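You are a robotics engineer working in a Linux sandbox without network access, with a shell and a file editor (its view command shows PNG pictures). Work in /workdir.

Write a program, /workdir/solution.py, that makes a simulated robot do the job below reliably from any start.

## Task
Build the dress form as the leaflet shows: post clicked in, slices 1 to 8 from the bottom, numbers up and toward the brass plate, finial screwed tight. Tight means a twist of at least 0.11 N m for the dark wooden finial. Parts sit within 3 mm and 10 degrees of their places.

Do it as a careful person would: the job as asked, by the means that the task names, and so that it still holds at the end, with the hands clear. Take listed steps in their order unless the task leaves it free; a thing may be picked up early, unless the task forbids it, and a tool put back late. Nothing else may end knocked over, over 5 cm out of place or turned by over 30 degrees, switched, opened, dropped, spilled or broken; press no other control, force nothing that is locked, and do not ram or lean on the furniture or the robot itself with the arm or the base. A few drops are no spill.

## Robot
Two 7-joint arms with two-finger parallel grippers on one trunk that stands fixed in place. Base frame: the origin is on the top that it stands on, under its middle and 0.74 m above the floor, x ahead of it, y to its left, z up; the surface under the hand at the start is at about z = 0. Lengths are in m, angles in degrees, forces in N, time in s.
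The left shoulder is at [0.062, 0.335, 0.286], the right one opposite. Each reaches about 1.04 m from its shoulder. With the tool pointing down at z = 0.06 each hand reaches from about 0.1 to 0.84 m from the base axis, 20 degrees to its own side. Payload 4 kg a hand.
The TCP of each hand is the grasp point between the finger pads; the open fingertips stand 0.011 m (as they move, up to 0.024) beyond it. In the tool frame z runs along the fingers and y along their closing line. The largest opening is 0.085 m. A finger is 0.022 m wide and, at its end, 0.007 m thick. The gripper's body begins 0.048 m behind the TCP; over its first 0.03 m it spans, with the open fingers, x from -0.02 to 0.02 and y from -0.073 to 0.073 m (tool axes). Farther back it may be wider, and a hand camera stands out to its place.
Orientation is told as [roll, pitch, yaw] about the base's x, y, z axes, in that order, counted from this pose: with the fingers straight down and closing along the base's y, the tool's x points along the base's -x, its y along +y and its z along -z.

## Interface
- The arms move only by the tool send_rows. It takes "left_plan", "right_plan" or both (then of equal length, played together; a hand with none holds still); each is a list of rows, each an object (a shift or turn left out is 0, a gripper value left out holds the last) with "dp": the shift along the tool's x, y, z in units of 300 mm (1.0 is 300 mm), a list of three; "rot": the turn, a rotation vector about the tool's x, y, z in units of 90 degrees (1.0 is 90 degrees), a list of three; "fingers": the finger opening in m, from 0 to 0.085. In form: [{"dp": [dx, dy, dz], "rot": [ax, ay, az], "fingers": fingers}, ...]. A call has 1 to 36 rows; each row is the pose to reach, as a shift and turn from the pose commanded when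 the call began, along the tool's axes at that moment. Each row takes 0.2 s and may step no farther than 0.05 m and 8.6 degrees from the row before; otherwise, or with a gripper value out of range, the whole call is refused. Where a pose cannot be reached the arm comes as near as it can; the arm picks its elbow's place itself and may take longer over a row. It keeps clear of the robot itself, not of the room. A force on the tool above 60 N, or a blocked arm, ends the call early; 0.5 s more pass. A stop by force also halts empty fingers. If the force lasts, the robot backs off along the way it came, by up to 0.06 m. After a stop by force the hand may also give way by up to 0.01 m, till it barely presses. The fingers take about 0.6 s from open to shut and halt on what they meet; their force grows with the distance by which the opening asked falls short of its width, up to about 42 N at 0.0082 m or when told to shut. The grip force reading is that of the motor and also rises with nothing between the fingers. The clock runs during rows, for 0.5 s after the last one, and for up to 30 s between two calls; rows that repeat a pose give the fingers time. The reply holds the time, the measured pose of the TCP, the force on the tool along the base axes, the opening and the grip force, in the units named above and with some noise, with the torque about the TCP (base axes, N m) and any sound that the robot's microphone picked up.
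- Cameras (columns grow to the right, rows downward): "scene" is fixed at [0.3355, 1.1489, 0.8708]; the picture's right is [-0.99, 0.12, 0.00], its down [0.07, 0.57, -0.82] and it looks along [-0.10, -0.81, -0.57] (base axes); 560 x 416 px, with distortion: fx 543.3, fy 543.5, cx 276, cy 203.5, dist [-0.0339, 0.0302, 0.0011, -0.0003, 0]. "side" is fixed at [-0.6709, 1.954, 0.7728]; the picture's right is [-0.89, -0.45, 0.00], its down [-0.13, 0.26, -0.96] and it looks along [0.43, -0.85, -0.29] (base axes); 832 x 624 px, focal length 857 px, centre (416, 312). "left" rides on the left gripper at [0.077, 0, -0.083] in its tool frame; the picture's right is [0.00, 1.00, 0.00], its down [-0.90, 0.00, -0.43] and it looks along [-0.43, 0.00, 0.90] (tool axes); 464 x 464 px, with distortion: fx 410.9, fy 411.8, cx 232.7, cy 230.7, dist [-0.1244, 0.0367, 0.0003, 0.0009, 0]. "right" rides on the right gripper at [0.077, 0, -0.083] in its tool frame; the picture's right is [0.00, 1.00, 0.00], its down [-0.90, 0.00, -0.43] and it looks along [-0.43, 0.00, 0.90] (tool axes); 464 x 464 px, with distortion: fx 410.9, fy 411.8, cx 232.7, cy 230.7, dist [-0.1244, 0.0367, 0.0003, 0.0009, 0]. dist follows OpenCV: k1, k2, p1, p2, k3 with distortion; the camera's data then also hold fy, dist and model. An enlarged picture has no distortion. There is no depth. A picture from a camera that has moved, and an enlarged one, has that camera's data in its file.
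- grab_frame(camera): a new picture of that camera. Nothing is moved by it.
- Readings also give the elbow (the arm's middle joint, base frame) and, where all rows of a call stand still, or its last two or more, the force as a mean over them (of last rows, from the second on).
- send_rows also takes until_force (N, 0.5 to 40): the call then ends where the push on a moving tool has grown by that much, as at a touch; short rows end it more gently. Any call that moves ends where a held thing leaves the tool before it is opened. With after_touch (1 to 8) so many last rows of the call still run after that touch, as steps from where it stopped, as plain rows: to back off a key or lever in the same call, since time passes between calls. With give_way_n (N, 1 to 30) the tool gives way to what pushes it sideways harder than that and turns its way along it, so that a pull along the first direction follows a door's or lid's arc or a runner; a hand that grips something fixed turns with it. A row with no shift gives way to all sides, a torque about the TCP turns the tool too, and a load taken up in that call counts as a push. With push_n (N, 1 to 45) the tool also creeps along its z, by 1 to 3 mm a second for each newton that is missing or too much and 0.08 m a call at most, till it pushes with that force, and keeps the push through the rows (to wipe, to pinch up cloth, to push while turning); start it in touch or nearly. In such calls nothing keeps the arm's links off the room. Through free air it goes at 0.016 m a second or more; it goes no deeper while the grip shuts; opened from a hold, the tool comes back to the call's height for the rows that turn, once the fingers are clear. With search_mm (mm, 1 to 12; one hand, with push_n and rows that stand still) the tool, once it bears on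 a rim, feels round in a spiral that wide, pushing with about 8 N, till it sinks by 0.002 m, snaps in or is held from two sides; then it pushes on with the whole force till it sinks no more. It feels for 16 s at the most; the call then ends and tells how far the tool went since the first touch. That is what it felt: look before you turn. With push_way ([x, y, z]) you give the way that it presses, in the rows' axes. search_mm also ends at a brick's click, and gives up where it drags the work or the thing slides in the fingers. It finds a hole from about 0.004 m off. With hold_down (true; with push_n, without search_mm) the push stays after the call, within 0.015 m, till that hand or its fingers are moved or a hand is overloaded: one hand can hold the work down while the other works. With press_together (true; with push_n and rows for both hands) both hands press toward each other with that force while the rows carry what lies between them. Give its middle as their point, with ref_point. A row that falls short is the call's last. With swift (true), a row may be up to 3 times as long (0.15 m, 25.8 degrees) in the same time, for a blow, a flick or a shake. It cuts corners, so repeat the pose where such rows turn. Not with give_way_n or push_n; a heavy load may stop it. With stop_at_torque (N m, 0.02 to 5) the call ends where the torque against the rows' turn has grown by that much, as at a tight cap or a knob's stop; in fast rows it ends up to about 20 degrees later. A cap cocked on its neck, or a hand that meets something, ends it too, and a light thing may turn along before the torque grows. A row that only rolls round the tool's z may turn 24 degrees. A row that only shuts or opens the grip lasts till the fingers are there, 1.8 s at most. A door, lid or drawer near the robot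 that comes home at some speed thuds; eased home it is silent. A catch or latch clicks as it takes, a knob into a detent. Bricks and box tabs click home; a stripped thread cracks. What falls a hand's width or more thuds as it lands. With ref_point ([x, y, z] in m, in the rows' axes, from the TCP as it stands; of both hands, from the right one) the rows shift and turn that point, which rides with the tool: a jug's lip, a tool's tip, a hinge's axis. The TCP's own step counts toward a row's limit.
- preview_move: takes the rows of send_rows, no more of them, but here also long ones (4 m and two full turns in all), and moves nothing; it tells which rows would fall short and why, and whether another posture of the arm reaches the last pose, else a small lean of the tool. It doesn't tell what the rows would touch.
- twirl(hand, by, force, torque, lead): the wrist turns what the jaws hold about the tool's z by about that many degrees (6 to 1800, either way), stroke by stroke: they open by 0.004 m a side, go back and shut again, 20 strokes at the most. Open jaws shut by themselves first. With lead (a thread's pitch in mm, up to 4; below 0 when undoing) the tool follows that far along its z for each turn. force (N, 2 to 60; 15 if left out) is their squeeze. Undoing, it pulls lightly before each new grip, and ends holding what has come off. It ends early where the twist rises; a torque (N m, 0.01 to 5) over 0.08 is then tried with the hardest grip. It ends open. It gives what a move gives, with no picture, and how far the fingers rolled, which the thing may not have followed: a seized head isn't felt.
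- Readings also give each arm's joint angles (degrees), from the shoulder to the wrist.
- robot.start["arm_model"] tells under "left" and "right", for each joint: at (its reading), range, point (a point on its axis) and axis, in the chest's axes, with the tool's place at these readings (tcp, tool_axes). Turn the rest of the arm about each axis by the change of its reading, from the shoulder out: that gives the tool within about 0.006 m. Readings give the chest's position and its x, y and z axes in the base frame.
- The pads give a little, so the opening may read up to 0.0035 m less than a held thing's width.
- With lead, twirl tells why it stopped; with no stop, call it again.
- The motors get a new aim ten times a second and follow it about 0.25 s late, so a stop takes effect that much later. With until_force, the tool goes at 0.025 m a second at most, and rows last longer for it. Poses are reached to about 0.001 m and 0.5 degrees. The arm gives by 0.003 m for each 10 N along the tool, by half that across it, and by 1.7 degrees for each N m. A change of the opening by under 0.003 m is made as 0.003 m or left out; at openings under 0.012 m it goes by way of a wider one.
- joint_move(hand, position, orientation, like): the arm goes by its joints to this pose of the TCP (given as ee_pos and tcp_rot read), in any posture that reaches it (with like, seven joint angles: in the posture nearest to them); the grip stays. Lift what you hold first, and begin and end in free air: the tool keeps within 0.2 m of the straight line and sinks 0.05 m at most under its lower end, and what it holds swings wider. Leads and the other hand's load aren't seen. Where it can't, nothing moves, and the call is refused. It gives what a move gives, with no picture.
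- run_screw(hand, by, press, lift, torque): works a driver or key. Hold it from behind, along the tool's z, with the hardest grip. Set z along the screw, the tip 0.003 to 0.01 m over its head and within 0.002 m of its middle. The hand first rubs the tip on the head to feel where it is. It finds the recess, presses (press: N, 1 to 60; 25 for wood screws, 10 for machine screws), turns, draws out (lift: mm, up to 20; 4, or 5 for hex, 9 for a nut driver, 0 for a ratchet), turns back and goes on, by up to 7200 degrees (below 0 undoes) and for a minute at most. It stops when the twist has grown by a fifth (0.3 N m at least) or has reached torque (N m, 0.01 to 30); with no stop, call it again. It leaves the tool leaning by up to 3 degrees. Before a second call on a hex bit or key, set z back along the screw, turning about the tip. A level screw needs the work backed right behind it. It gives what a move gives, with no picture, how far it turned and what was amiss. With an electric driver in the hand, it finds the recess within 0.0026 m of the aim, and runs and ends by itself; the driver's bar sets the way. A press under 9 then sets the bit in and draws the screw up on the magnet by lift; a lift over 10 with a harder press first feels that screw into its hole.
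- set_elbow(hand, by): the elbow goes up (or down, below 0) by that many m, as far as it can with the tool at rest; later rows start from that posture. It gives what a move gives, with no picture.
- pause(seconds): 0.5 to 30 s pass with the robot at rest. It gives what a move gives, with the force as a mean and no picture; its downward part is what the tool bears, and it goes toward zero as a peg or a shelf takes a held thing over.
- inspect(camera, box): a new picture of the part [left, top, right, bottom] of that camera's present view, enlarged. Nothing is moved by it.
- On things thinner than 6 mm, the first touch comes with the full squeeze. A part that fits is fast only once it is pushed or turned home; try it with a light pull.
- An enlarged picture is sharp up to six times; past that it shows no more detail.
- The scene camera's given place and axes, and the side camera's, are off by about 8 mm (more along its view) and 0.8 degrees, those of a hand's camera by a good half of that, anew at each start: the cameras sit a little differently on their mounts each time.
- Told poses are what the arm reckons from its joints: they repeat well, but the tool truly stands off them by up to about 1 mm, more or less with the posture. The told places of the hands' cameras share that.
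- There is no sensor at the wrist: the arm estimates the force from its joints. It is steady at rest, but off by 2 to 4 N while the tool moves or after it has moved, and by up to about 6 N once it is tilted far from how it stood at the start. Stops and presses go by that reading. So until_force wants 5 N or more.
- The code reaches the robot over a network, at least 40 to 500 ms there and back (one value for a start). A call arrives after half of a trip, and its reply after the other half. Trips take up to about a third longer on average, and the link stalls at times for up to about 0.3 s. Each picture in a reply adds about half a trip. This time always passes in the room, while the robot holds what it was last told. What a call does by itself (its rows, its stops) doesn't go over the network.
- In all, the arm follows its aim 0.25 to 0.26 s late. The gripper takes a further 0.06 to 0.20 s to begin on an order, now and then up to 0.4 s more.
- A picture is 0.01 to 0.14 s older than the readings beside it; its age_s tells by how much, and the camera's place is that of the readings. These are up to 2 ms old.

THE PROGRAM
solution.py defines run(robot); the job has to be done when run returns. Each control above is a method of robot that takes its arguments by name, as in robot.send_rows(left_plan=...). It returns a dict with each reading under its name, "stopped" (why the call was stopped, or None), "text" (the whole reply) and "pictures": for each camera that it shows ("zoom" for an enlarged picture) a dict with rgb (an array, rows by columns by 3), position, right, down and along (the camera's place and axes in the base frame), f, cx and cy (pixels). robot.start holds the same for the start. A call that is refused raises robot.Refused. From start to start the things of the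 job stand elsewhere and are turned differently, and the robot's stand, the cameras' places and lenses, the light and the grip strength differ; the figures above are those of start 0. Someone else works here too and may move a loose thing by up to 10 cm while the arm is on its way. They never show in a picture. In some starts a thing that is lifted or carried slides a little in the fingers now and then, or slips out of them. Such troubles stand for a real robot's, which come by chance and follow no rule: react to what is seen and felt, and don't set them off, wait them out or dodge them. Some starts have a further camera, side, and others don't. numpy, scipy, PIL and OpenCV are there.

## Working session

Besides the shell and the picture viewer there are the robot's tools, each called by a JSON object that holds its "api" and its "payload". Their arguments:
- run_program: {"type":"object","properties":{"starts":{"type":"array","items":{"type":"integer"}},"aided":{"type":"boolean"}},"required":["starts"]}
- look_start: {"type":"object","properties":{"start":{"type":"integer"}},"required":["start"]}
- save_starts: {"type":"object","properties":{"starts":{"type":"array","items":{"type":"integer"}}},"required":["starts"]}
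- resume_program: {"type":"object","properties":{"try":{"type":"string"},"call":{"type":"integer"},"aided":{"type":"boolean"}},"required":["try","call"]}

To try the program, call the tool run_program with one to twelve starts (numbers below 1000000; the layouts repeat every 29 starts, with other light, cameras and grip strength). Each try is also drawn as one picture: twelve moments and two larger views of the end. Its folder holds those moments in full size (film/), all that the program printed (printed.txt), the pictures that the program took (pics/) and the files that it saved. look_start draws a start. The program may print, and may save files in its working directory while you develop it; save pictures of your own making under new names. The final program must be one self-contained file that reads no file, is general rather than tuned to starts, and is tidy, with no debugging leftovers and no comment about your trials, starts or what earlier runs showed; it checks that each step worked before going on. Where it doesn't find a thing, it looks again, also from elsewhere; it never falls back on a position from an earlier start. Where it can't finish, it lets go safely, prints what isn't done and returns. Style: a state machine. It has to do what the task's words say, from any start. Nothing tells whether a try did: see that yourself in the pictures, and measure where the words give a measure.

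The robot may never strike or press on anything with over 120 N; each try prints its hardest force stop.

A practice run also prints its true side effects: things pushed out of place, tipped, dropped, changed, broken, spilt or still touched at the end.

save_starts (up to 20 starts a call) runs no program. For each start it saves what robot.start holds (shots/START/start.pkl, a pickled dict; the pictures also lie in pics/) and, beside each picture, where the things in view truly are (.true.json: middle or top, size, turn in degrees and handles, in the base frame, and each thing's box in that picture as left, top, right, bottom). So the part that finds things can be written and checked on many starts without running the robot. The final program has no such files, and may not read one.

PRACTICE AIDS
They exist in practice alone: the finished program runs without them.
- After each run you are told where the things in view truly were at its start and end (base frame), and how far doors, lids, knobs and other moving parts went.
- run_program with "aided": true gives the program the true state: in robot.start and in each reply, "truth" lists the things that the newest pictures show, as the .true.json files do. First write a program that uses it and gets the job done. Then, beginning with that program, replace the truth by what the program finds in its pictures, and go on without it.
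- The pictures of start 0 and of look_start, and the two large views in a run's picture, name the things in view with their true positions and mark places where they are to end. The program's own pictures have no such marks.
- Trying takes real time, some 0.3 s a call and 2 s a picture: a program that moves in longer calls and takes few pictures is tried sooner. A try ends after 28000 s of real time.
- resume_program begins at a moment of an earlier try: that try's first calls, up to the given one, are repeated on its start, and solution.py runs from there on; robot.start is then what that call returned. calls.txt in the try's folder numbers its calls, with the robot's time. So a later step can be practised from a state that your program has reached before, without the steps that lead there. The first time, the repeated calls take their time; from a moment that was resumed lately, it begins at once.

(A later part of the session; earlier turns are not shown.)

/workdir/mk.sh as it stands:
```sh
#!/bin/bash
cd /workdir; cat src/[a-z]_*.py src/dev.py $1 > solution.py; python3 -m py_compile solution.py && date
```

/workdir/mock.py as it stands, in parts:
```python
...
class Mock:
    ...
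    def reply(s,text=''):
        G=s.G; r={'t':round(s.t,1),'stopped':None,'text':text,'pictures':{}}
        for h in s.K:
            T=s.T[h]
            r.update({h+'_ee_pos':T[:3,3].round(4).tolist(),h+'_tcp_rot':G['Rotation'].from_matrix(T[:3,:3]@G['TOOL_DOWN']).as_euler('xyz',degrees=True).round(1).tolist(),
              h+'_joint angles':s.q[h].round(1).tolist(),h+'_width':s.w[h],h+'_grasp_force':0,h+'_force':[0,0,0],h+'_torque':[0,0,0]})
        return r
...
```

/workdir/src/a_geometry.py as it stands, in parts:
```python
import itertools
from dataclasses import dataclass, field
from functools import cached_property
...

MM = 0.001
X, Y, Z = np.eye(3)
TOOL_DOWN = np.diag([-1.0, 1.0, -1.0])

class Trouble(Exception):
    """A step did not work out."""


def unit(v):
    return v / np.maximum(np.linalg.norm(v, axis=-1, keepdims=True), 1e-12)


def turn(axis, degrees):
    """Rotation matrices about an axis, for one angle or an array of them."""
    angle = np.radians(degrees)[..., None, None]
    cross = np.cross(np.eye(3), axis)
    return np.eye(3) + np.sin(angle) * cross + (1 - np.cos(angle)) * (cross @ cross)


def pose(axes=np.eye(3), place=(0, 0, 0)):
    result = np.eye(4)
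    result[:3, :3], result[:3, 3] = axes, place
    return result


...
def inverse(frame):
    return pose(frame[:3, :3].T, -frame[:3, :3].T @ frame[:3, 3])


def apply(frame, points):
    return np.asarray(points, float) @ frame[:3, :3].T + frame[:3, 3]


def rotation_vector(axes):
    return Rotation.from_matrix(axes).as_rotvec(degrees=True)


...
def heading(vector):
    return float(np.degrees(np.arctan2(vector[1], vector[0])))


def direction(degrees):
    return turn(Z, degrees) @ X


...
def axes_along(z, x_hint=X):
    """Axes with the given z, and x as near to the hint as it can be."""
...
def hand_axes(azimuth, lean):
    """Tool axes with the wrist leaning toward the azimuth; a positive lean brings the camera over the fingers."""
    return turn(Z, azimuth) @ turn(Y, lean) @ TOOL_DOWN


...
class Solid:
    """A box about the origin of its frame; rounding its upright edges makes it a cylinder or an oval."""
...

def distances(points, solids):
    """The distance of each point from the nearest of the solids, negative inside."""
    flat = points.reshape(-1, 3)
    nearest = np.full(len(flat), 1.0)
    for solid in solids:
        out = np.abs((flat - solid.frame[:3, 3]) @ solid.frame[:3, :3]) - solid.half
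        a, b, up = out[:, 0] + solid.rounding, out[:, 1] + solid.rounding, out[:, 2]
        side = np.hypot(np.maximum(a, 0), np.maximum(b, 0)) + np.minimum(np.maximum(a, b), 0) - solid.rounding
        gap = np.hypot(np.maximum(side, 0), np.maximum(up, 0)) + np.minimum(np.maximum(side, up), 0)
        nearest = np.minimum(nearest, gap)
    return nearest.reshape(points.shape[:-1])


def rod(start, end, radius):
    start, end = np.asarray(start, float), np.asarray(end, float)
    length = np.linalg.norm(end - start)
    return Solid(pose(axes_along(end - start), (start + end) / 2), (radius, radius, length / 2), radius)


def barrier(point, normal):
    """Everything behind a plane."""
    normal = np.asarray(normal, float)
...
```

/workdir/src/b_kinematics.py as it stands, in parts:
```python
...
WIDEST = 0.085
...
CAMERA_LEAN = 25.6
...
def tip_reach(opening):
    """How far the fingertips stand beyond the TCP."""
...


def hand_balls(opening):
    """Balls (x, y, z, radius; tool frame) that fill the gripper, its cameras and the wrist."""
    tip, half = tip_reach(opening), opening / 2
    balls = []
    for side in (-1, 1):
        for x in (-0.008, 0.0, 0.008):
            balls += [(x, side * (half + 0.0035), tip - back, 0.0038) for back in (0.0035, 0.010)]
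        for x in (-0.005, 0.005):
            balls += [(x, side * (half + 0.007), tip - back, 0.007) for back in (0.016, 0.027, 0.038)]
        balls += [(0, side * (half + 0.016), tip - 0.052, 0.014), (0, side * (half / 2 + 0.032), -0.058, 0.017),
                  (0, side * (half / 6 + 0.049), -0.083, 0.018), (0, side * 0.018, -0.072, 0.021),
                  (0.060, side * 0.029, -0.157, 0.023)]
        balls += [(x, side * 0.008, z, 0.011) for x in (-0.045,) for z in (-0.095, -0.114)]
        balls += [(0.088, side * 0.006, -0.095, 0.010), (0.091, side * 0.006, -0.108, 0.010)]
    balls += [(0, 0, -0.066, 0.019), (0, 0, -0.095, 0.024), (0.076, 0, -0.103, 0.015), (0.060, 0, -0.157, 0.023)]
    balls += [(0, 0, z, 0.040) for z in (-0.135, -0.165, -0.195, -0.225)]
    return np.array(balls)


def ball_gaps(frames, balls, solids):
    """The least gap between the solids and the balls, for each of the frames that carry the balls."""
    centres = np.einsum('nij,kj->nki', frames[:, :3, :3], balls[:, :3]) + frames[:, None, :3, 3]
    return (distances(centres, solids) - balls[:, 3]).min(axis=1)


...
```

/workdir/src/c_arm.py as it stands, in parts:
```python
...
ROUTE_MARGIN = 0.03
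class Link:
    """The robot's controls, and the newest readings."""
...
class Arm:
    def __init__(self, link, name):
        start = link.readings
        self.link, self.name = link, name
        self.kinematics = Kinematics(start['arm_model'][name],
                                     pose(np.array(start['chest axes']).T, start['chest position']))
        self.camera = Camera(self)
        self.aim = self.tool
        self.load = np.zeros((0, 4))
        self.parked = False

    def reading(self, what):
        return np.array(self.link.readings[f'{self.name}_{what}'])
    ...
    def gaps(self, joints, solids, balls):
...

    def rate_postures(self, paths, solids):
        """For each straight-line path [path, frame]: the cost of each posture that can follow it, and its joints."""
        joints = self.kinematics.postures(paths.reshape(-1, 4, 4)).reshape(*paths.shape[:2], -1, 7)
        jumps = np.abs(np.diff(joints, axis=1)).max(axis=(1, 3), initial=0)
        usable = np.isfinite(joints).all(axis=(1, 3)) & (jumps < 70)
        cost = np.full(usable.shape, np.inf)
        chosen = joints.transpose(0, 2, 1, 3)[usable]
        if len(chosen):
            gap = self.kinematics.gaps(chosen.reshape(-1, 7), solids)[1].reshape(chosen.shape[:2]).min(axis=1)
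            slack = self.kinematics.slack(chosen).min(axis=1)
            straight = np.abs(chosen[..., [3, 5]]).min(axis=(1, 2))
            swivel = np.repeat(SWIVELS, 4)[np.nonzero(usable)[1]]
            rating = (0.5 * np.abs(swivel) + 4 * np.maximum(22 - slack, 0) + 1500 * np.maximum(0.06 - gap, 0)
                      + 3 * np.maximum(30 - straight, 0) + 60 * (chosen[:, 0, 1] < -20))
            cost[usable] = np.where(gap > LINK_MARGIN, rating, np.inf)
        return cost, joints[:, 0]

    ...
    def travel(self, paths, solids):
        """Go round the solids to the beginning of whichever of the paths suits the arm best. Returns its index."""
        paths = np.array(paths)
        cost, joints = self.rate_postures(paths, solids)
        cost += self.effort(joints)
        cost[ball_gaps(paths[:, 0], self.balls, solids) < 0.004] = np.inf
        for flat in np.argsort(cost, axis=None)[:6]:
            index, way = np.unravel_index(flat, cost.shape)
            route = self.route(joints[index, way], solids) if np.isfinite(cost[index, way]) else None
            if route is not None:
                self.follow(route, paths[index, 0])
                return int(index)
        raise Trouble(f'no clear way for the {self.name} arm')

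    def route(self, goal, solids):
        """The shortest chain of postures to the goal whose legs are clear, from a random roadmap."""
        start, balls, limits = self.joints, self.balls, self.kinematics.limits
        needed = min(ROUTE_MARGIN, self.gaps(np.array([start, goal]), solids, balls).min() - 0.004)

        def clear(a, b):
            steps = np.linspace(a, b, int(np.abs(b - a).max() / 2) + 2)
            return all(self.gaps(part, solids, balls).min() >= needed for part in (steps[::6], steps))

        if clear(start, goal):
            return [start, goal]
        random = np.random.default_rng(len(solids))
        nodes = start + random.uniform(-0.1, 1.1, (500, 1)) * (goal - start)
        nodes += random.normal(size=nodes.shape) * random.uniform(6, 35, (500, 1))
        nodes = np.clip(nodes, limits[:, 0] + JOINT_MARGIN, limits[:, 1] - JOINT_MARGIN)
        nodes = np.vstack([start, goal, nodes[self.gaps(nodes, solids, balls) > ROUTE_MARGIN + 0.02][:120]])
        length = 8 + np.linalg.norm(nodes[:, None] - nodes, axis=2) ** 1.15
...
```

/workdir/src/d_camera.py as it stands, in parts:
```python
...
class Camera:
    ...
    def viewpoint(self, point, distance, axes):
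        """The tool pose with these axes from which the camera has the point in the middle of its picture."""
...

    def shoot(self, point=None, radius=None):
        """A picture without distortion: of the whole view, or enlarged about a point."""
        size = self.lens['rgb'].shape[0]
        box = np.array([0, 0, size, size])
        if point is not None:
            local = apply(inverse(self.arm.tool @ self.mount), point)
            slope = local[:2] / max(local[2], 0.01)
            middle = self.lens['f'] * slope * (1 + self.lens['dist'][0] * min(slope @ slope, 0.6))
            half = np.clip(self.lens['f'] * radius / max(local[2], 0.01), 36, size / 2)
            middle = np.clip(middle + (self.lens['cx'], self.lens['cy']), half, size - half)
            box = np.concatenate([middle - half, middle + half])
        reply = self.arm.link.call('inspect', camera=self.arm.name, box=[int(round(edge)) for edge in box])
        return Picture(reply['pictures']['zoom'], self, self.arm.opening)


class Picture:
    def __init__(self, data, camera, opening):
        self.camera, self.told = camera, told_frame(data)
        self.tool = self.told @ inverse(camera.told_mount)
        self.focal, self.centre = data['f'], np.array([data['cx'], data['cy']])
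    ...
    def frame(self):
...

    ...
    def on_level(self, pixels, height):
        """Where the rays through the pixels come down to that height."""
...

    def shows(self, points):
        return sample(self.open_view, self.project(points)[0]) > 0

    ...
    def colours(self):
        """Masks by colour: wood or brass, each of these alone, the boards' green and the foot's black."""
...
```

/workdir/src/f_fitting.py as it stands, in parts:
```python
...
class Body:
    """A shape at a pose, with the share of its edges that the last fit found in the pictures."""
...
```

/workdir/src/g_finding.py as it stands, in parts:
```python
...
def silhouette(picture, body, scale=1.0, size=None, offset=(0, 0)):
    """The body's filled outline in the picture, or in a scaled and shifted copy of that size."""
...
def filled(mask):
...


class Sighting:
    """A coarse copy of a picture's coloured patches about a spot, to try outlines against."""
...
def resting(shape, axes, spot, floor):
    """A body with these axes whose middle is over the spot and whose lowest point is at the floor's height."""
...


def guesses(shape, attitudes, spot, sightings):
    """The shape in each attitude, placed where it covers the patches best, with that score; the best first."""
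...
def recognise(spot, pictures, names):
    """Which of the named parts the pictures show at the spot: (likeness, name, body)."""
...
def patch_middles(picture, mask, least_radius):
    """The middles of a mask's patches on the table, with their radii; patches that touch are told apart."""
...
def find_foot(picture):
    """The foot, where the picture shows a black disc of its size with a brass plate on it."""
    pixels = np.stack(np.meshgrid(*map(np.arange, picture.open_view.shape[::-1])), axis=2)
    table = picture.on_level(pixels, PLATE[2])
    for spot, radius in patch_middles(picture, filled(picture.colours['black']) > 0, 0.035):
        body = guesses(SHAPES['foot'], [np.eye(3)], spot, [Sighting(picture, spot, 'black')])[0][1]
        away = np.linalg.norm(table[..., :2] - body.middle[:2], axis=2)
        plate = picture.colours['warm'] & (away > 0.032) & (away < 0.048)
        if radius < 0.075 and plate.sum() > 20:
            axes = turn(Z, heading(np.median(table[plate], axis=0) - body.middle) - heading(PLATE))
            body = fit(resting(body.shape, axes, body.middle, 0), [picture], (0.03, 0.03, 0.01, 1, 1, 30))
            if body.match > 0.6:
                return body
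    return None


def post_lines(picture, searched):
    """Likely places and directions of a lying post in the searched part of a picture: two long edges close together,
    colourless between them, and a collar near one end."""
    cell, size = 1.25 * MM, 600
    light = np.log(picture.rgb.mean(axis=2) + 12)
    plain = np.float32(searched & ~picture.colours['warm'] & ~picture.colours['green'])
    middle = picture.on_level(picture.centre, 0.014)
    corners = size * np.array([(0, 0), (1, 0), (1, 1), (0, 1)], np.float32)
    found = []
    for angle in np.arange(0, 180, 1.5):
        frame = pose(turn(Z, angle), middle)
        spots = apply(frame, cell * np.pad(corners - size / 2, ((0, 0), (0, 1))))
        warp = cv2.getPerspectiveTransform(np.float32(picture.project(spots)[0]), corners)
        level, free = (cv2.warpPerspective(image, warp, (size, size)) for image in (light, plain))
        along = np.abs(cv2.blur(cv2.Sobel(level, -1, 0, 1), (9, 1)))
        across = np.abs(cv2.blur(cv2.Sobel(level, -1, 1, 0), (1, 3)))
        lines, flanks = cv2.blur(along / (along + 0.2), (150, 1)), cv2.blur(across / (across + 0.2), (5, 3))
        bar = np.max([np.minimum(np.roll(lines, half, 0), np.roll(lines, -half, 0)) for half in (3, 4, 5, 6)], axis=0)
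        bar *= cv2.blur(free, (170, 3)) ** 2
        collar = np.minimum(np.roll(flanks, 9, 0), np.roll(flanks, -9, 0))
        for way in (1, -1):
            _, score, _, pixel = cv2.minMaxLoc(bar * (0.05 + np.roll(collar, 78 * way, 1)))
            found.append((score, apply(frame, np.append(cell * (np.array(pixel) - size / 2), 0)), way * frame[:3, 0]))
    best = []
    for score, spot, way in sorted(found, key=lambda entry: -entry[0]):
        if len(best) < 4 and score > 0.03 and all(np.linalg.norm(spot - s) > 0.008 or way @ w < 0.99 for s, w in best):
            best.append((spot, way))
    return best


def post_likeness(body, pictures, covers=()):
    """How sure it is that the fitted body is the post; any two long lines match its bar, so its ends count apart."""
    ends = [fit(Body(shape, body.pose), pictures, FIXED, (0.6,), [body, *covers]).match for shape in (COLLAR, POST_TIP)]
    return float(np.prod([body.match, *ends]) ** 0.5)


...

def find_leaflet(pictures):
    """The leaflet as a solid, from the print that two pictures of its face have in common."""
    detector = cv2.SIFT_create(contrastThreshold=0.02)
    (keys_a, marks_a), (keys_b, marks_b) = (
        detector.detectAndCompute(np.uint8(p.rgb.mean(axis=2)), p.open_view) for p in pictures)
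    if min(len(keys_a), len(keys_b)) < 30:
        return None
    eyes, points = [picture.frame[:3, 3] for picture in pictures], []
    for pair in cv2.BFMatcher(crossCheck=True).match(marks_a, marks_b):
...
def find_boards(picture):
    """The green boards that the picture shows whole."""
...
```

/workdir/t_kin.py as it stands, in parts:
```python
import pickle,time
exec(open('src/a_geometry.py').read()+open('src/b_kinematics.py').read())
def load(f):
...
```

View /workdir/my/sheet.png

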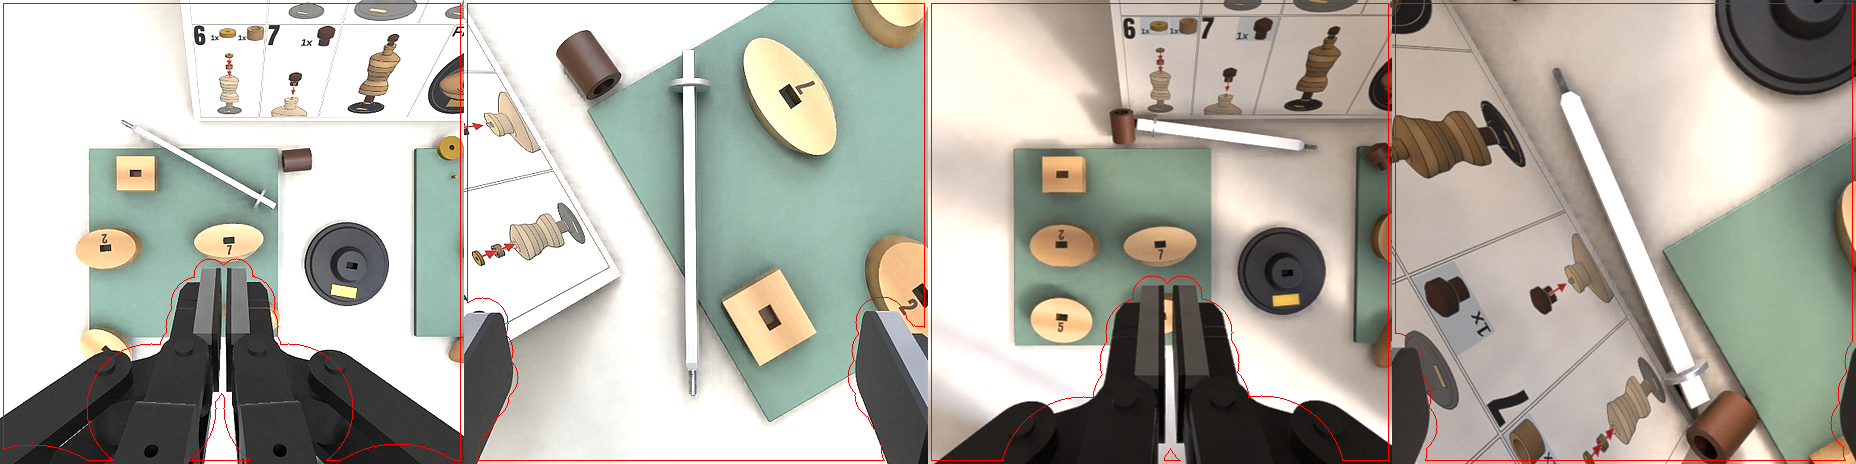

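```bash
cd /workdir && python3 - <<'EOF'
s=open('src/b_kinematics.py').read()
a=s.index("def hand_balls"); b=s.index("def ball_gaps")
s=s[:a]+'''def hand_balls(opening):
    """Balls (x, y, z, radius; tool frame) that fill the gripper, its cameras and the wrist."""
    tip, half = tip_reach(opening), opening / 2
    crank = np.radians(39 - 46 * opening / WIDEST)
    outer_link = np.linspace((half + 0.024, tip - 0.052), (0.0306 + 0.03 * np.cos(crank), 0.0317 * np.sin(crank) - 0.0835), 4)
    inner_link = np.linspace((half + 0.009, tip - 0.046), (0.0132, -0.0775), 4)[:3]
    quarter = [(0.0102, half + y, tip - 0.0008, 0.0008) for y in (0.0008, 0.0067)]
    quarter += [(x, half + 0.0038, tip - back, 0.0038) for x in (0.0025, 0.0075) for back in (0.0038, 0.010)]
    quarter += [(0.005, half + 0.007, tip - back, 0.007) for back in (0.016, 0.027, 0.038)]
    quarter += [(0.006, y, z, 0.009) for y, z in outer_link] + [(0.012, y, z, 0.009) for y, z in inner_link]
    side = quarter + [(-x, y, z, radius) for x, y, z, radius in quarter]
    side += [(0, 0.036, -0.083, 0.019), (0, 0.018, -0.072, 0.021), (0.060, 0.029, -0.157, 0.023),
             (-0.045, 0.008, -0.095, 0.011), (-0.045, 0.008, -0.114, 0.011),
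             (0.088, 0.006, -0.095, 0.010), (0.091, 0.006, -0.108, 0.010)]
    middle = [(0, 0, -0.066, 0.019), (0, 0, -0.095, 0.024), (0.076, 0, -0.103, 0.015), (0.060, 0, -0.157, 0.023)]
    middle += [(0, 0, z, 0.040) for z in (-0.135, -0.165, -0.195, -0.225)]
    return np.array(side + [(x, -y, z, radius) for x, y, z, radius in side] + middle)


'''+s[b:]
open('src/b_kinematics.py','w').write(s)

s=open('src/a_geometry.py').read()
a=s.index("def distances"); b=s.index("def rod(")
s=s[:a]+'''def distances(points, solids):
    """The distance of each point from the nearest of the solids, negative inside; at most FAR."""
    flat = points.reshape(-1, 3)
    nearest = np.full(len(flat), FAR)
    for solid in solids:
        out = np.abs(flat @ solid.frame[:3, :3] - solid.frame[:3, 3] @ solid.frame[:3, :3]) - solid.half
        close = np.flatnonzero((out[:, 0] < nearest) & (out[:, 1] < nearest) & (out[:, 2] < nearest))
        a, b, up = out[close, 0] + solid.rounding, out[close, 1] + solid.rounding, out[close, 2]
        side = np.hypot(np.maximum(a, 0), np.maximum(b, 0)) + np.minimum(np.maximum(a, b), 0) - solid.rounding
        gap = np.hypot(np.maximum(side, 0), np.maximum(up, 0)) + np.minimum(np.maximum(side, up), 0)
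        nearest[close] = np.minimum(nearest[close], gap)
    return nearest.reshape(points.shape[:-1])


'''+s[b:]
s=s.replace("MM = 0.001\n","MM = 0.001\nFAR = 0.15\n")
open('src/a_geometry.py','w').write(s)

s=open('src/c_arm.py').read()
s=s.replace('''        needed = min(ROUTE_MARGIN, self.gaps(np.array([start, goal]), solids, balls).min() - 0.004)

        def clear(a, b):
            steps = np.linspace(a, b, int(np.abs(b - a).max() / 2) + 2)
            return all(self.gaps(part, solids, balls).min() >= needed for part in (steps[::6], steps))
''','''        ends = np.array([start, goal])
        end_gaps = self.gaps(ends, solids, balls)

        def roomy(steps):
            needed = end_gaps - 0.004 + 0.001 * np.abs(steps[:, None] - ends).max(axis=2)
            return (self.gaps(steps, solids, balls) >= np.minimum(needed.min(axis=1), ROUTE_MARGIN)).all()

        def clear(a, b):
            steps = np.linspace(a, b, int(np.abs(b - a).max() / 2) + 2)
            return roomy(steps[::6]) and roomy(steps)
''')
s=s.replace("+ 3 * np.maximum(30 - straight, 0) + 60 * (chosen[:, 0, 1] < -20))","+ 3 * np.maximum(30 - straight, 0) + np.maximum(np.abs(chosen[:, 0, [0, 2]]) - 90, 0).sum(axis=1))")
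open('src/c_arm.py','w').write(s)

s=open('src/g_finding.py').read()
a=s.index("def post_likeness"); b=s.index("def find_leaflet")
s=s[:a]+'''def ends_match(frame, pictures, covers, reach):
    """How well the post's collar and tip show where a post at this pose has them; its bar matches any two lines."""
    covers = [Body(SHAPES['post'], frame), *covers]
    return float(np.prod([fit(Body(end, frame), pictures, FIXED, (reach,), covers).match + 0.05
                          for end in (COLLAR, POST_TIP)]) ** 0.5)


def fit_lying_post(spot, way, pictures, covers):
    """The post along that line, slid, swapped end for end and rolled till it matches best: (likeness, body)."""
    shape, play = SHAPES['post'], (0.03, 0.03, 0.002, 30, 30, 30)

    def laid(middle, axis, roll=0):
        axes = axes_along(axis * (1, 1, 0) - 0.05 * Z, Z) @ turn(Z, roll)
        return Body(shape, pose(axes, middle - axes @ shape.middle))

    bar = fit(laid(spot, way), pictures, play, covers=covers)
    way = bar.pose[:3, 2]
    slid = [laid(bar.middle + shift * way, end * way) for shift in np.arange(-0.06, 0.06, 0.003) for end in (1, -1)]
    best = max(slid, key=lambda body: ends_match(body.pose, pictures, [], 1.5))
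    rolled = [fit(laid(best.middle, best.pose[:3, 2], roll), pictures, play, covers=covers) for roll in (0, 45, 90, 135)]
    return max(((body.match * ends_match(body.pose, pictures, covers, 0.6), body) for body in rolled),
               key=lambda entry: entry[0])


'''+s[b:]
s=s.replace('''    pixels = np.stack(np.meshgrid(*map(np.arange, picture.open_view.shape[::-1])), axis=2)
    table = picture.on_level(pixels, PLATE[2])
''','''    table = picture.level(PLATE[2])
''')
open('src/g_finding.py','w').write(s)
s=open('src/d_camera.py').read()
s=s.replace('''    def shows(self''','''    def level(self, height):
        """For each pixel, the point that it shows at that height."""
        return self.on_level(np.stack(np.meshgrid(*map(np.arange, self.open_view.shape[::-1])), axis=2), height)

    def shows(self''')
s=s.replace('''        return Picture(reply['pictures']['zoom'], self, self.arm.opening)
''','''        return Picture(reply['pictures']['zoom'], self, self.arm.opening)

    def balance(self, picture):
        """Take the colour of the table, which fills most of a picture from high up, for white."""
        levels = np.log(picture.rgb[picture.open_view > 0] + 2)
        self.white = np.exp(np.median(levels - levels[:, 1:2], axis=0) + np.median(levels[:, 1]))
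''')
open('src/d_camera.py','w').write(s)
EOF
cat > src/h_table.py <<'EOF'


# --------------------------------------------------------------------------------------------------------------
# What is known of the table
# --------------------------------------------------------------------------------------------------------------

ROOM = [barrier((0, 0, 0), Z), barrier((0.73, 0, 0), -X)]
ELBOW_ROOM = 0.68
SEARCHED_SIDEWAYS = 0.6
TALLEST = 0.27
SURE = 0.42


class Table:
    """The form as far as it is built, the loose things about it, and the places that have not been seen yet."""

    def __init__(self):
        self.foot, self.built, self.loose = None, [], {}
        self.leaflet, self.boards, self.clutter = None, [], []
        self.unseen = {'all': barrier((0, 0, TALLEST), Z)}
        self.middle = 0.06

    def seat(self, name):
        return self.foot.pose @ pose(place=(0, 0, SEATS[name]))

    @property
    def form(self):
        return [self.foot] + [Body(SHAPES[name], self.seat(name)) for name in self.built] if self.foot else []

    def bodies(self, without=None):
        return self.form + [body for name, body in self.loose.items() if name != without]

    def solids(self, without=None):
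        solids = [*ROOM, barrier((0, self.middle - ELBOW_ROOM, 0), Y), *self.unseen.values(), *self.boards, *self.clutter]
        solids += [self.leaflet] if self.leaflet else []
        return solids + [solid for body in self.bodies(without) for solid in body.solids]

    def missing(self):
        return [name for name in SEATS if name not in self.built and name not in self.loose]

    def searched(self, picture):
        """The pixels that show the work area, and not the leaflet, the form or the robot."""
        points = picture.level(0.015)
        area = (np.abs(points[..., 1] - self.middle) < SEARCHED_SIDEWAYS) & (np.abs(points[..., 0] - 0.41) < 0.3)
        for height in np.arange(0.012, TALLEST, 0.02):
            area[area] = distances(picture.level(height)[area], [self.leaflet]) > 0
        return area & (picture.open_view > 0) & ~covered(picture, self.form, 3)

    def unexplained(self, picture, margin):
        """The wooden or brass patches of a picture that no known body accounts for."""
        patches = filled(picture.colours['warm'] & self.searched(picture)) > 0
        return patches & ~covered(picture, self.loose.values(), margin)

    def forget_moved(self, picture):
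        """Drop the loose things that the picture should show but does not."""
        for name, body in list(self.loose.items()):
            if picture.shows(apply(body.pose, body.shape.rings)).mean() > 0.9:
                found = fit(Body(body.shape, body.pose), [picture], (0.01, 0.01, 0.001, 3, 3, 30), (2, 1.5, 1, 1),
                            self.bodies(name))
                if found.match < 0.5 or np.linalg.norm(found.middle - body.middle) > 2.5 * MM:
                    del self.loose[name]

    def note_boards(self, picture):
        for board in find_boards(picture):
            self.boards = [old for old in self.boards if np.linalg.norm(old.frame[:3, 3] - board.frame[:3, 3]) > 0.15]
            self.boards.append(board)

    def note_parts(self, spots, pictures):
        """Recognise the thing at each spot in its close pictures."""
        for spot, close in zip(spots, pictures):
            names = [name for name in COLOURS if name not in self.built and name not in self.loose]
            close = [picture for picture in close if picture.shows(spot)]
            if names and close and distances(spot, [s for body in self.loose.values() for s in body.solids]) > 0:
                sureness, name, body = recognise(spot, close, names)
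                if sureness > SURE:
                    self.loose[name] = body

    def note_clutter(self, picture):
        """Whatever else shows counts as an obstacle: a low one if it is as thin as a peg."""
        self.clutter = [solid for solid in self.clutter if not picture.shows(solid.frame[:3, 3])]
        for spot, radius in patch_middles(picture, self.unexplained(picture, 2), 1.7 * MM):
            height, radius = (0.017, radius + 2 * MM) if radius < 5 * MM else (0.04, 1.8 * radius)
            self.clutter.append(rod(spot * (1, 1, 0), np.append(spot[:2], height), radius))


def covered(picture, bodies, margin):
    mask = np.zeros_like(picture.open_view)
    for body in bodies:
        mask |= silhouette(picture, body)
    return cv2.dilate(mask, np.ones((2 * margin + 1,) * 2)) > 0
EOF
cat > src/i_looking.py <<'EOF'


# --------------------------------------------------------------------------------------------------------------
# The two arms over the table, and how they look at it
# --------------------------------------------------------------------------------------------------------------

LOOK_DOWN = hand_axes(180, CAMERA_LEAN)
SURVEY_HEIGHT = 0.55


class Crew:
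    """Both arms; one works while the other waits high up."""

    def __init__(self, robot):
        link = Link(robot)
        self.left, self.right = self.arms = Arm(link, 'left'), Arm(link, 'right')
        self.table = Table()

    def other(self, arm):
        return self.right if arm is self.left else self.left

    def obstacles(self, arm, without=None):
        other = self.other(arm)
        return self.table.solids(without) + other.kinematics.solids(other.joints)

    def park(self, arm):
        if not arm.parked:
            place = arm.kinematics.shoulder + (0.28, 0.07 * arm.side, 0.38)
            arm.travel([[pose(hand_axes(180, 55) @ turn(Z, roll), place)] for roll in (0, 180)], self.obstacles(arm))
            arm.parked = True

    def travel(self, arm, paths):
        self.park(self.other(arm))
        return arm.travel(paths, self.obstacles(arm))

    def look_at(self, arm, point, distance, attitudes):
        self.travel(arm, [[arm.camera.viewpoint(point, distance, axes)] for axes in attitudes])

    def look_from(self, arm, point, distance, azimuth=0, slant=0):
        """Bring the camera to look at the point from that azimuth and slant off the vertical."""
        swing = turn(direction(azimuth + 90), slant)
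        self.look_at(arm, point, distance, [swing @ turn(Z, roll) @ LOOK_DOWN for roll in (0, -30, 30, -60, 60)])

    def find_foot(self, arm):
        """Look down from one place after another till the foot shows."""
        known = [self.table.foot.middle[:2]] if self.table.foot else []
        for x, y in known + [(0.32, -0.08), (0.28, -0.22), (0.28, 0.08), (0.4, -0.08), (0.3, 0.25), (0.3, -0.35)]:
            self.look_at(arm, np.array([x, y, 0]), SURVEY_HEIGHT, [LOOK_DOWN])
            picture = arm.camera.shoot()
            arm.camera.balance(picture)
            foot = find_foot(picture)
            if foot:
                return resting(foot.shape, turn(Z, heading(foot.pose[:3, 0])), foot.middle, 0)
        raise Trouble('the foot was not found')

    def calibrate(self, arm):
        """Find how the camera sits on its mount, from pictures of the foot from several sides."""
        table, camera = self.table, arm.camera
        foot = self.find_foot(arm)
        if not table.foot:
            table.middle = foot.middle[1]
            table.unseen = {'left': Solid(pose(place=(0.4, table.middle + 0.66, 0)), (0.25, 0.5, TALLEST)),
                            'right': Solid(pose(place=(0.4, table.middle - 0.66, 0)), (0.25, 0.5, TALLEST)),
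                            'leaflet': Solid(pose(place=(0.68, table.middle, 0)), (0.2, 0.3, TALLEST)),
                            'middle': barrier((0, 0, 0.05), Z)}
        table.foot, pictures = foot, [camera.shoot(foot.middle, 0.08)]
        for azimuth, lean, distance in ((0, 0, 0.28), (90, 10, 0.3), (90, 45, 0.26), (165, 20, 0.24), (0, 25, 0.2)):
            attitudes = [hand_axes(180 - arm.side * azimuth + spare, lean) for spare in (0, -15, 15)]
            with suppress(NoWay):
                self.look_at(arm, foot.middle, distance, attitudes)
                pictures.append(camera.shoot(foot.middle, 0.08))
        if len(pictures) < 4 or not calibrate(foot, pictures):
            raise Trouble(f'the {arm.name} camera could not be calibrated')
        arm.calibrated = True

    def find_leaflet(self, arm):
        for spread, slant in ((0.11, 12), (0.07, 22), (0.15, 5)):
            pictures = []
            for side in (arm.side, -arm.side):
                axes = turn(X, -side * 100 * spread) @ turn(Y, -slant) @ LOOK_DOWN
                self.look_at(arm, np.array([0.55, self.table.middle, 0.08]), 0.54, [axes])
                pictures.append(arm.camera.shoot())
            self.table.leaflet = find_leaflet(pictures)
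            if self.table.leaflet:
                del self.table.unseen['leaflet']
                return
        raise Trouble('the leaflet was not found')

    def survey(self, arm, point, azimuth):
        """Look at the table about a point, from above and then aslant, and bring what is known of it up to date."""
        table, camera = self.table, arm.camera
        point = np.append(point[:2], 0)
        self.look_from(arm, point, SURVEY_HEIGHT)
        above = camera.shoot()
        table.note_boards(above)
        table.forget_moved(above)
        spots = [spot for spot, _ in patch_middles(above, table.unexplained(above, 1), 8 * MM)]
        lines = post_lines(above, table.searched(above)) if 'post' in table.missing() else []
        close = [[camera.shoot(spot, 0.065)] for spot in spots]
        along = [[camera.shoot(spot, 0.16)] for spot, _ in lines[:1]]
        if spots or lines:
            self.look_from(arm, point, SURVEY_HEIGHT - 0.05, azimuth, 28)
            aslant = camera.shoot()
            for spot, pictures in zip(spots, close):
                pictures += [camera.shoot(spot, 0.065)] if aslant.shows(spot) else []
            table.note_parts(spots, close)
            if 'post' in table.missing():
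                self.note_post(camera, lines + post_lines(aslant, table.searched(aslant)), [above, aslant])
        table.note_clutter(above)

    def note_post(self, camera, lines, pictures):
        """Try the post standing in its holder and lying along each of the lines; confirm the best by its ends."""
        table, covers = self.table, self.table.bodies()
        rated = [fit_lying_post(spot, way, pictures, covers) for spot, way in lines]
        if 'holder' in table.loose:
            standing = Body(SHAPES['post'], table.loose['holder'].pose @ pose(place=(0, 0, TENON_IN_HOLDER)))
            fit(standing, pictures, covers=covers)
            rated.append((standing.match * ends_match(standing.pose, pictures, covers, 0.6), standing))
        for _, body in sorted(rated, key=lambda entry: -entry[0])[:2]:
            ends = [camera.shoot(apply(body.pose, (0, 0, along)), 0.05) for along in (0.035, 0.205)]
            fit(body, pictures + ends, covers=covers)
            if body.match * ends_match(body.pose, ends, covers, 0.6) > 0.3:
                table.loose['post'] = body
                return
EOF
python3 - <<'EOF'
s=open('/workdir/src/i_looking.py').read()
s=s.replace("        along = [[camera.shoot(spot, 0.16)] for spot, _ in lines[:1]]\n","")
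open('/workdir/src/i_looking.py','w').write(s)
s=open('/workdir/src/g_finding.py').read()
s=s.replace('''def post_lines(''','''def calibrate(foot, pictures):
    """Fit the foot and the camera's place on its mount together. Tells whether all the pictures then agree."""
    for picture in pictures:
        alone = guesses(foot.shape, [foot.pose[:3, :3]], foot.middle, [Sighting(picture, foot.middle, 'black')])[0][1]
        fit(alone, [picture], (0.03, 0.03, 0.03, 1, 1, 30))
        picture.jitter = inverse(picture.frame) @ foot.pose @ inverse(alone.pose) @ picture.frame
    fit(foot, pictures, LEVEL, (2, 2, 1.4, 1, 0.7, 0.5, 0.4, 0.4), calibrate=pictures[0].camera)
    apart = [fit(Body(foot.shape, foot.pose), [picture]) for picture in pictures]
    return all(body.match > 0.5 and np.linalg.norm(body.middle - foot.middle) < 3 * MM for body in apart)


def post_lines(''')
open('/workdir/src/g_finding.py','w').write(s)
s=open('/workdir/src/a_geometry.py').read()
s=s.replace("from dataclasses","from contextlib import suppress\nfrom dataclasses").replace('''    """A step did not work out."""
''','''    """A step did not work out."""


class NoWay(Trouble):
    """The arm has no clear way to where it should go; it has not moved."""
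''')
open('/workdir/src/a_geometry.py','w').write(s)
s=open('/workdir/src/c_arm.py').read()
s=s.replace("raise Trouble(f'no clear way","raise NoWay(f'no clear way").replace("        self.parked = False\n\n    def reading","        self.parked = self.calibrated = False\n\n    def reading").replace("self.link, self.name = link, name\n","self.link, self.name, self.side = link, name, 1 if name == 'left' else -1\n")
open('/workdir/src/c_arm.py','w').write(s)
EOF
cat > src/dev.py <<'EOF'


import pickle, time, os
np.set_printoptions(precision=4, suppress=True, linewidth=200)
_LOG=[None]
def log(*a):
    if _LOG[0] is None: _LOG[0]=open('log.txt','w')
    print(*a,file=_LOG[0],flush=True)
class Spy:
    def __init__(s, robot):
        s.r = robot; s.start = robot.start; s.Refused = robot.Refused; s.n = 0; s.p = 0
        s.f = open('log.pkl', 'wb'); pickle.dump(('start', {}, robot.start), s.f)
    def note(s, *a):
        pickle.dump(('note', {}, a), s.f); s.f.flush()
    def __getattr__(s, name):
        def call(**k):
            try: r = getattr(s.r, name)(**k)
            except s.Refused as e:
                log('   REFUSED', name, e); pickle.dump(('refused', k, {'text': str(e)}), s.f); raise
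            s.n += 1
            q = r
            if name == 'inspect':
                z = r['pictures']['zoom']
                q = {**r, 'pictures': {'zoom': {**z, 'rgb': cv2.imencode('.png', np.asarray(z['rgb']))[1]}}}
            pickle.dump((name, k, q), s.f); s.f.flush()
            if 'left_ee_pos' in r:
                h = k.get('hand') or ('left' if 'left_plan' in k else 'right')
                extra = [l for l in r['text'].split('\n') if l and not l.startswith(('t:', 'left_', 'right_', 'chest')) and 'joints allow' not in l]
                o = {a: b for a, b in k.items() if a not in ('hand', 'left_plan', 'right_plan', 'position', 'orientation', 'like')}
                if 'like' in k: o = 'dq %.0f' % np.abs(np.array(k['like']) - r[h + '_joint angles']).max()
                log('  ', s.n, name[:5], h[0], r['t'], r[h + '_ee_pos'], r[h + '_tcp_rot'], 'F', r[h + '_force'], 'w', r[h + '_width'], r[h + '_grasp_force'], 'q', [int(x) for x in r[h + '_joint angles']], o or '', extra or '')
            else:
                log('  ', s.n, name, k['camera'][0], k['box'], 'pic', s.p); s.p += 1
            return r
        return call
EOF
cat > exp2.py <<'EOF'
def run(robot):
    robot=Spy(robot); crew=Crew(robot); table=crew.table
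    for arm in (crew.right,crew.left):
        crew.calibrate(arm); log('cal',arm.camera.correction[:3,3],rotation_vector(arm.camera.correction[:3,:3]),table.foot.pose[:3,3])
        if not table.leaflet: crew.find_leaflet(arm); log('leaflet',apply(table.leaflet.frame,(-.16,0,.1)),table.leaflet.half)
        crew.survey(arm,np.array([0.37,table.middle+0.24*arm.side]),-40*arm.side)
        del table.unseen[arm.name]
        log('missing',table.missing())
    print('missing',table.missing())
EOF
cat > mock_patch.py <<'EOF'
EOF
rm mock_patch.py; ./mk.sh exp2.py
cat > t10.py <<'EOF'
import runpy,mock,numpy as np,sys,os,time
G=runpy.run_path('/workdir/solution.py'); os.chdir('/tmp'); g=G['run'].__globals__
for st in map(int,sys.argv[1:]):
    m=mock.Mock(G,st); T=m.start['truth']; f=[t for t in T if 'foot' in t['name']][0]
    g['find_foot']=lambda p: G['Body'](G['SHAPES']['foot'],G['pose'](place=f['centre'][:2]+[0]))
    n=[]
    g['calibrate']=lambda f,p: n.append(len(p)) or True
    g['find_leaflet']=lambda p: G['Solid'](G['pose'](G['axes_along']((-.863,0,.505),G['Z']),(0.52+.081+.086,f['centre'][1],.088)),(.17,.22,.1))
    g['patch_middles']=lambda *a: []
    g['post_lines']=lambda *a: [(np.array([.4,0,0]),G['X'])]
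    g['Crew'].note_post=lambda *a: None
    t0=time.time()
    try: G['run'](m)
    except G['Trouble'] as e: print('TROUBLE',e)
    print(st,n,'t',round(m.t),'cpu',round(time.time()-t0))
EOF
python3 t10.py 0 3 5 8 2>&1 | grep -v missing; cut -c1-170 /tmp/log.txt | tail -60 | grep -v inspect
```

```text
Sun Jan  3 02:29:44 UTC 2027
0 [5, 5] t 101 cpu 3
TROUBLE no clear way for the left arm
3 [4] t 52 cpu 1
5 [5, 5] t 104 cpu 3
8 [5, 5] t 96 cpu 3
   34 joint l 80.9 [0.2402, -0.0021, 0.2078] [0.0, 10.0, 105.0] F [0, 0, 0] w 0.085 0 q [16, 16, -52, 115, 16, 45, -2] dq 0 
   36 joint l 86.3 [0.2533, 0.0262, 0.1484] [0.0, 20.0, 30.0] F [0, 0, 0] w 0.085 0 q [2, 36, -56, 112, 13, 48, 86] dq 0 
   38 joint l 91.1 [0.1987, -0.1953, 0.1448] [18.5, 32.2, 117.1] F [0, 0, 0] w 0.085 0 q [44, 32, -28, 117, -64, 2, 66] dq 0 
   39 joint l 95.9 [0.2031, 0.0078, 0.1061] [0.0, 25.0, -165.0] F [0, 0, 0] w 0.085 0 q [87, 27, 0, 121, -142, -42, 47] dq 0 
cal [0. 0. 0.] [0. 0. 0.] [0.235 0.016 0.   ]
   41 joint l 99.4 [0.3401, 0.2391, 0.4417] [0.0, 25.6, -150.0] F [0, 0, 0] w 0.085 0 q [85, -15, 28, 98, -147, -93, 95] dq 0 
   43 joint l 103.6 [0.479, 0.1361, 0.3583] [-17.6, 3.3, 175.5] F [0, 0, 0] w 0.085 0 q [19, 27, -29, 67, -151, -97, 138] dq 0 
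missing ['post', 'sleeve', 'slice 1', 'slice 2', 'slice 3', 'slice 4', 'slice 5', 'slice 6', 'slice 7', 'slice 8', 'neck', 'disc', 'finial']
   1 joint l 3.6 [0.3399, 0.3998, 0.6658] [-0.0, -55.0, 0.0] F [0, 0, 0] w 0.085 0 q [-50, -26, 4, 81, -40, 87, -137] dq 0 
   2 joint r 14.6 [0.2858, -0.0791, 0.4432] [0.0, 25.6, 180.0] F [0, 0, 0] w 0.085 0 q [69, -6, 0, 92, 24, 84, -70] dq 0 
   5 joint r 17.3 [0.3211, 0.0564, 0.1848] [0.0, 0.0, 165.0] F [0, 0, 0] w 0.085 0 q [55, 28, 0, 93, 0, 58, -70] dq 0 
   7 joint r 22.6 [0.2821, 0.086, 0.2092] [0.0, 10.0, -105.0] F [0, 0, 0] w 0.085 0 q [60, 21, 0, 100, -3, 48, 16] dq 0 
   9 joint r 28.6 [0.2953, 0.0559, 0.1499] [-0.0, 20.0, -30.0] F [0, 0, 0] w 0.085 0 q [45, 32, 0, 97, -23, 57, 118] dq 0 
   11 joint r 31.4 [0.1474, 0.0908, 0.1393] [-7.8, 27.9, -72.3] F [0, 0, 0] w 0.085 0 q [72, 23, 16, 123, -61, 38, 102] dq 0 
   12 joint r 35.7 [0.2462, 0.0594, 0.1076] [0.0, 25.0, -165.0] F [0, 0, 0] w 0.085 0 q [80, 28, 0, 120, -129, -29, 70] dq 0 
cal [0. 0. 0.] [0. 0. 0.] [0.278 0.067 0.   ]
   14 joint r 38.8 [0.4265, -0.0116, 0.4892] [-13.8, 36.8, 171.6] F [0, 0, 0] w 0.085 0 q [56, 1, 0, 84, -152, -66, 114] dq 0 
   16 joint r 42.4 [0.4265, 0.1474, 0.4888] [13.8, 36.8, -171.6] F [0, 0, 0] w 0.085 0 q [77, 38, 20, 31, -154, -100, 129] dq 0 
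leaflet [0.5199 0.067  0.0004] (0.17, 0.22, 0.1)
   18 joint r 46.2 [0.3409, -0.1551, 0.4432] [0.0, 25.6, 150.0] F [0, 0, 0] w 0.085 0 q [55, -2, 0, 89, -154, -90, 95] dq 0 
   20 joint r 49.1 [0.4796, -0.0515, 0.3592] [17.6, 3.3, -175.5] F [0, 0, 0] w 0.085 0 q [32, 34, -23, 54, -152, -103, 134] dq 0 
missing ['post', 'sleeve', 'slice 1', 'slice 2', 'slice 3', 'slice 4', 'slice 5', 'slice 6', 'slice 7', 'slice 8', 'neck', 'disc', 'finial']
   22 joint r 51.4 [0.6295, -0.4119, 0.6727] [-21.5, 58.8, 115.2] F [0, 0, 0] w 0.085 0 q [7, 12, -10, 54, -128, -75, 115] dq 0 
   23 joint r 55.3 [0.6088, -0.4292, 0.975] [-145.6, 63.0, 20.1] F [0, 0, 0] w 0.085 0 q [-8, 0, -5, 60, -115, -14, 105] dq 0 
   24 joint r 58.1 [0.6035, -0.3965, 0.9003] [-167.3, 70.0, 16.7] F [0, 0, 0] w 0.085 0 q [-30, -4, -10, 77, -100, 22, 88] dq 0 
   25 joint r 59.8 [0.5579, -0.4243, 0.8801] [-179.5, 77.4, 5.8] F [0, 0, 0] w 0.085 0 q [-43, -8, -8, 77, -85, 38, 72] dq 0 
   26 joint r 63.5 [0.3401, -0.4002, 0.6658] [0.0, 55.0, 180.0] F [0, 0, 0] w 0.085 0 q [-70, -25, 0, 81, -50, 95, 51] dq 0 
   27 joint l 68.1 [0.2436, 0.0676, 0.4417] [0.0, 25.6, 180.0] F [0, 0, 0] w 0.085 0 q [11, -10, -53, 92, 14, 83, -65] dq 0 
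   30 joint l 70.6 [0.3214, 0.0674, 0.1835] [0.0, 0.0, 180.0] F [0, 0, 0] w 0.085 0 q [14, 22, -40, 110, 17, 53, -63] dq 0 
   32 joint l 75.2 [0.2833, 0.0491, 0.2078] [0.0, 10.0, 105.0] F [0, 0, 0] w 0.085 0 q [0, 15, -57, 117, 13, 44, 11] dq 0 
   34 joint l 80.4 [0.2964, 0.0772, 0.1484] [0.0, 20.0, 30.0] F [0, 0, 0] w 0.085 0 q [-7, 36, -56, 112, 13, 52, 96] dq 0 
   36 joint l 84.7 [0.2424, -0.1619, 0.1729] [21.5, 35.6, 120.1] F [0, 0, 0] w 0.085 0 q [23, 32, -44, 120, -54, 1, 64] dq 0 
   37 joint l 89.0 [0.246, 0.0588, 0.106] [0.0, 25.0, -165.0] F [0, 0, 0] w 0.085 0 q [53, 28, -33, 128, -121, -48, 32] dq 0 
cal [0. 0. 0.] [0. 0. 0.] [0.278 0.067 0.   ]
   39 joint l 92.5 [0.3523, 0.2775, 0.4417] [0.0, 25.6, -120.0] F [0, 0, 0] w 0.085 0 q [36, -4, 0, 91, -154, -95, 85] dq 0 
   41 joint l 96.3 [0.4789, 0.1873, 0.3583] [-17.6, 3.3, 175.5] F [0, 0, 0] w 0.085 0 q [10, 23, -32, 73, -151, -94, 142] dq 0 
missing ['post', 'sleeve', 'slice 1', 'slice 2', 'slice 3', 'slice 4', 'slice 5', 'slice 6', 'slice 7', 'slice 8', 'neck', 'disc', 'finial']
```

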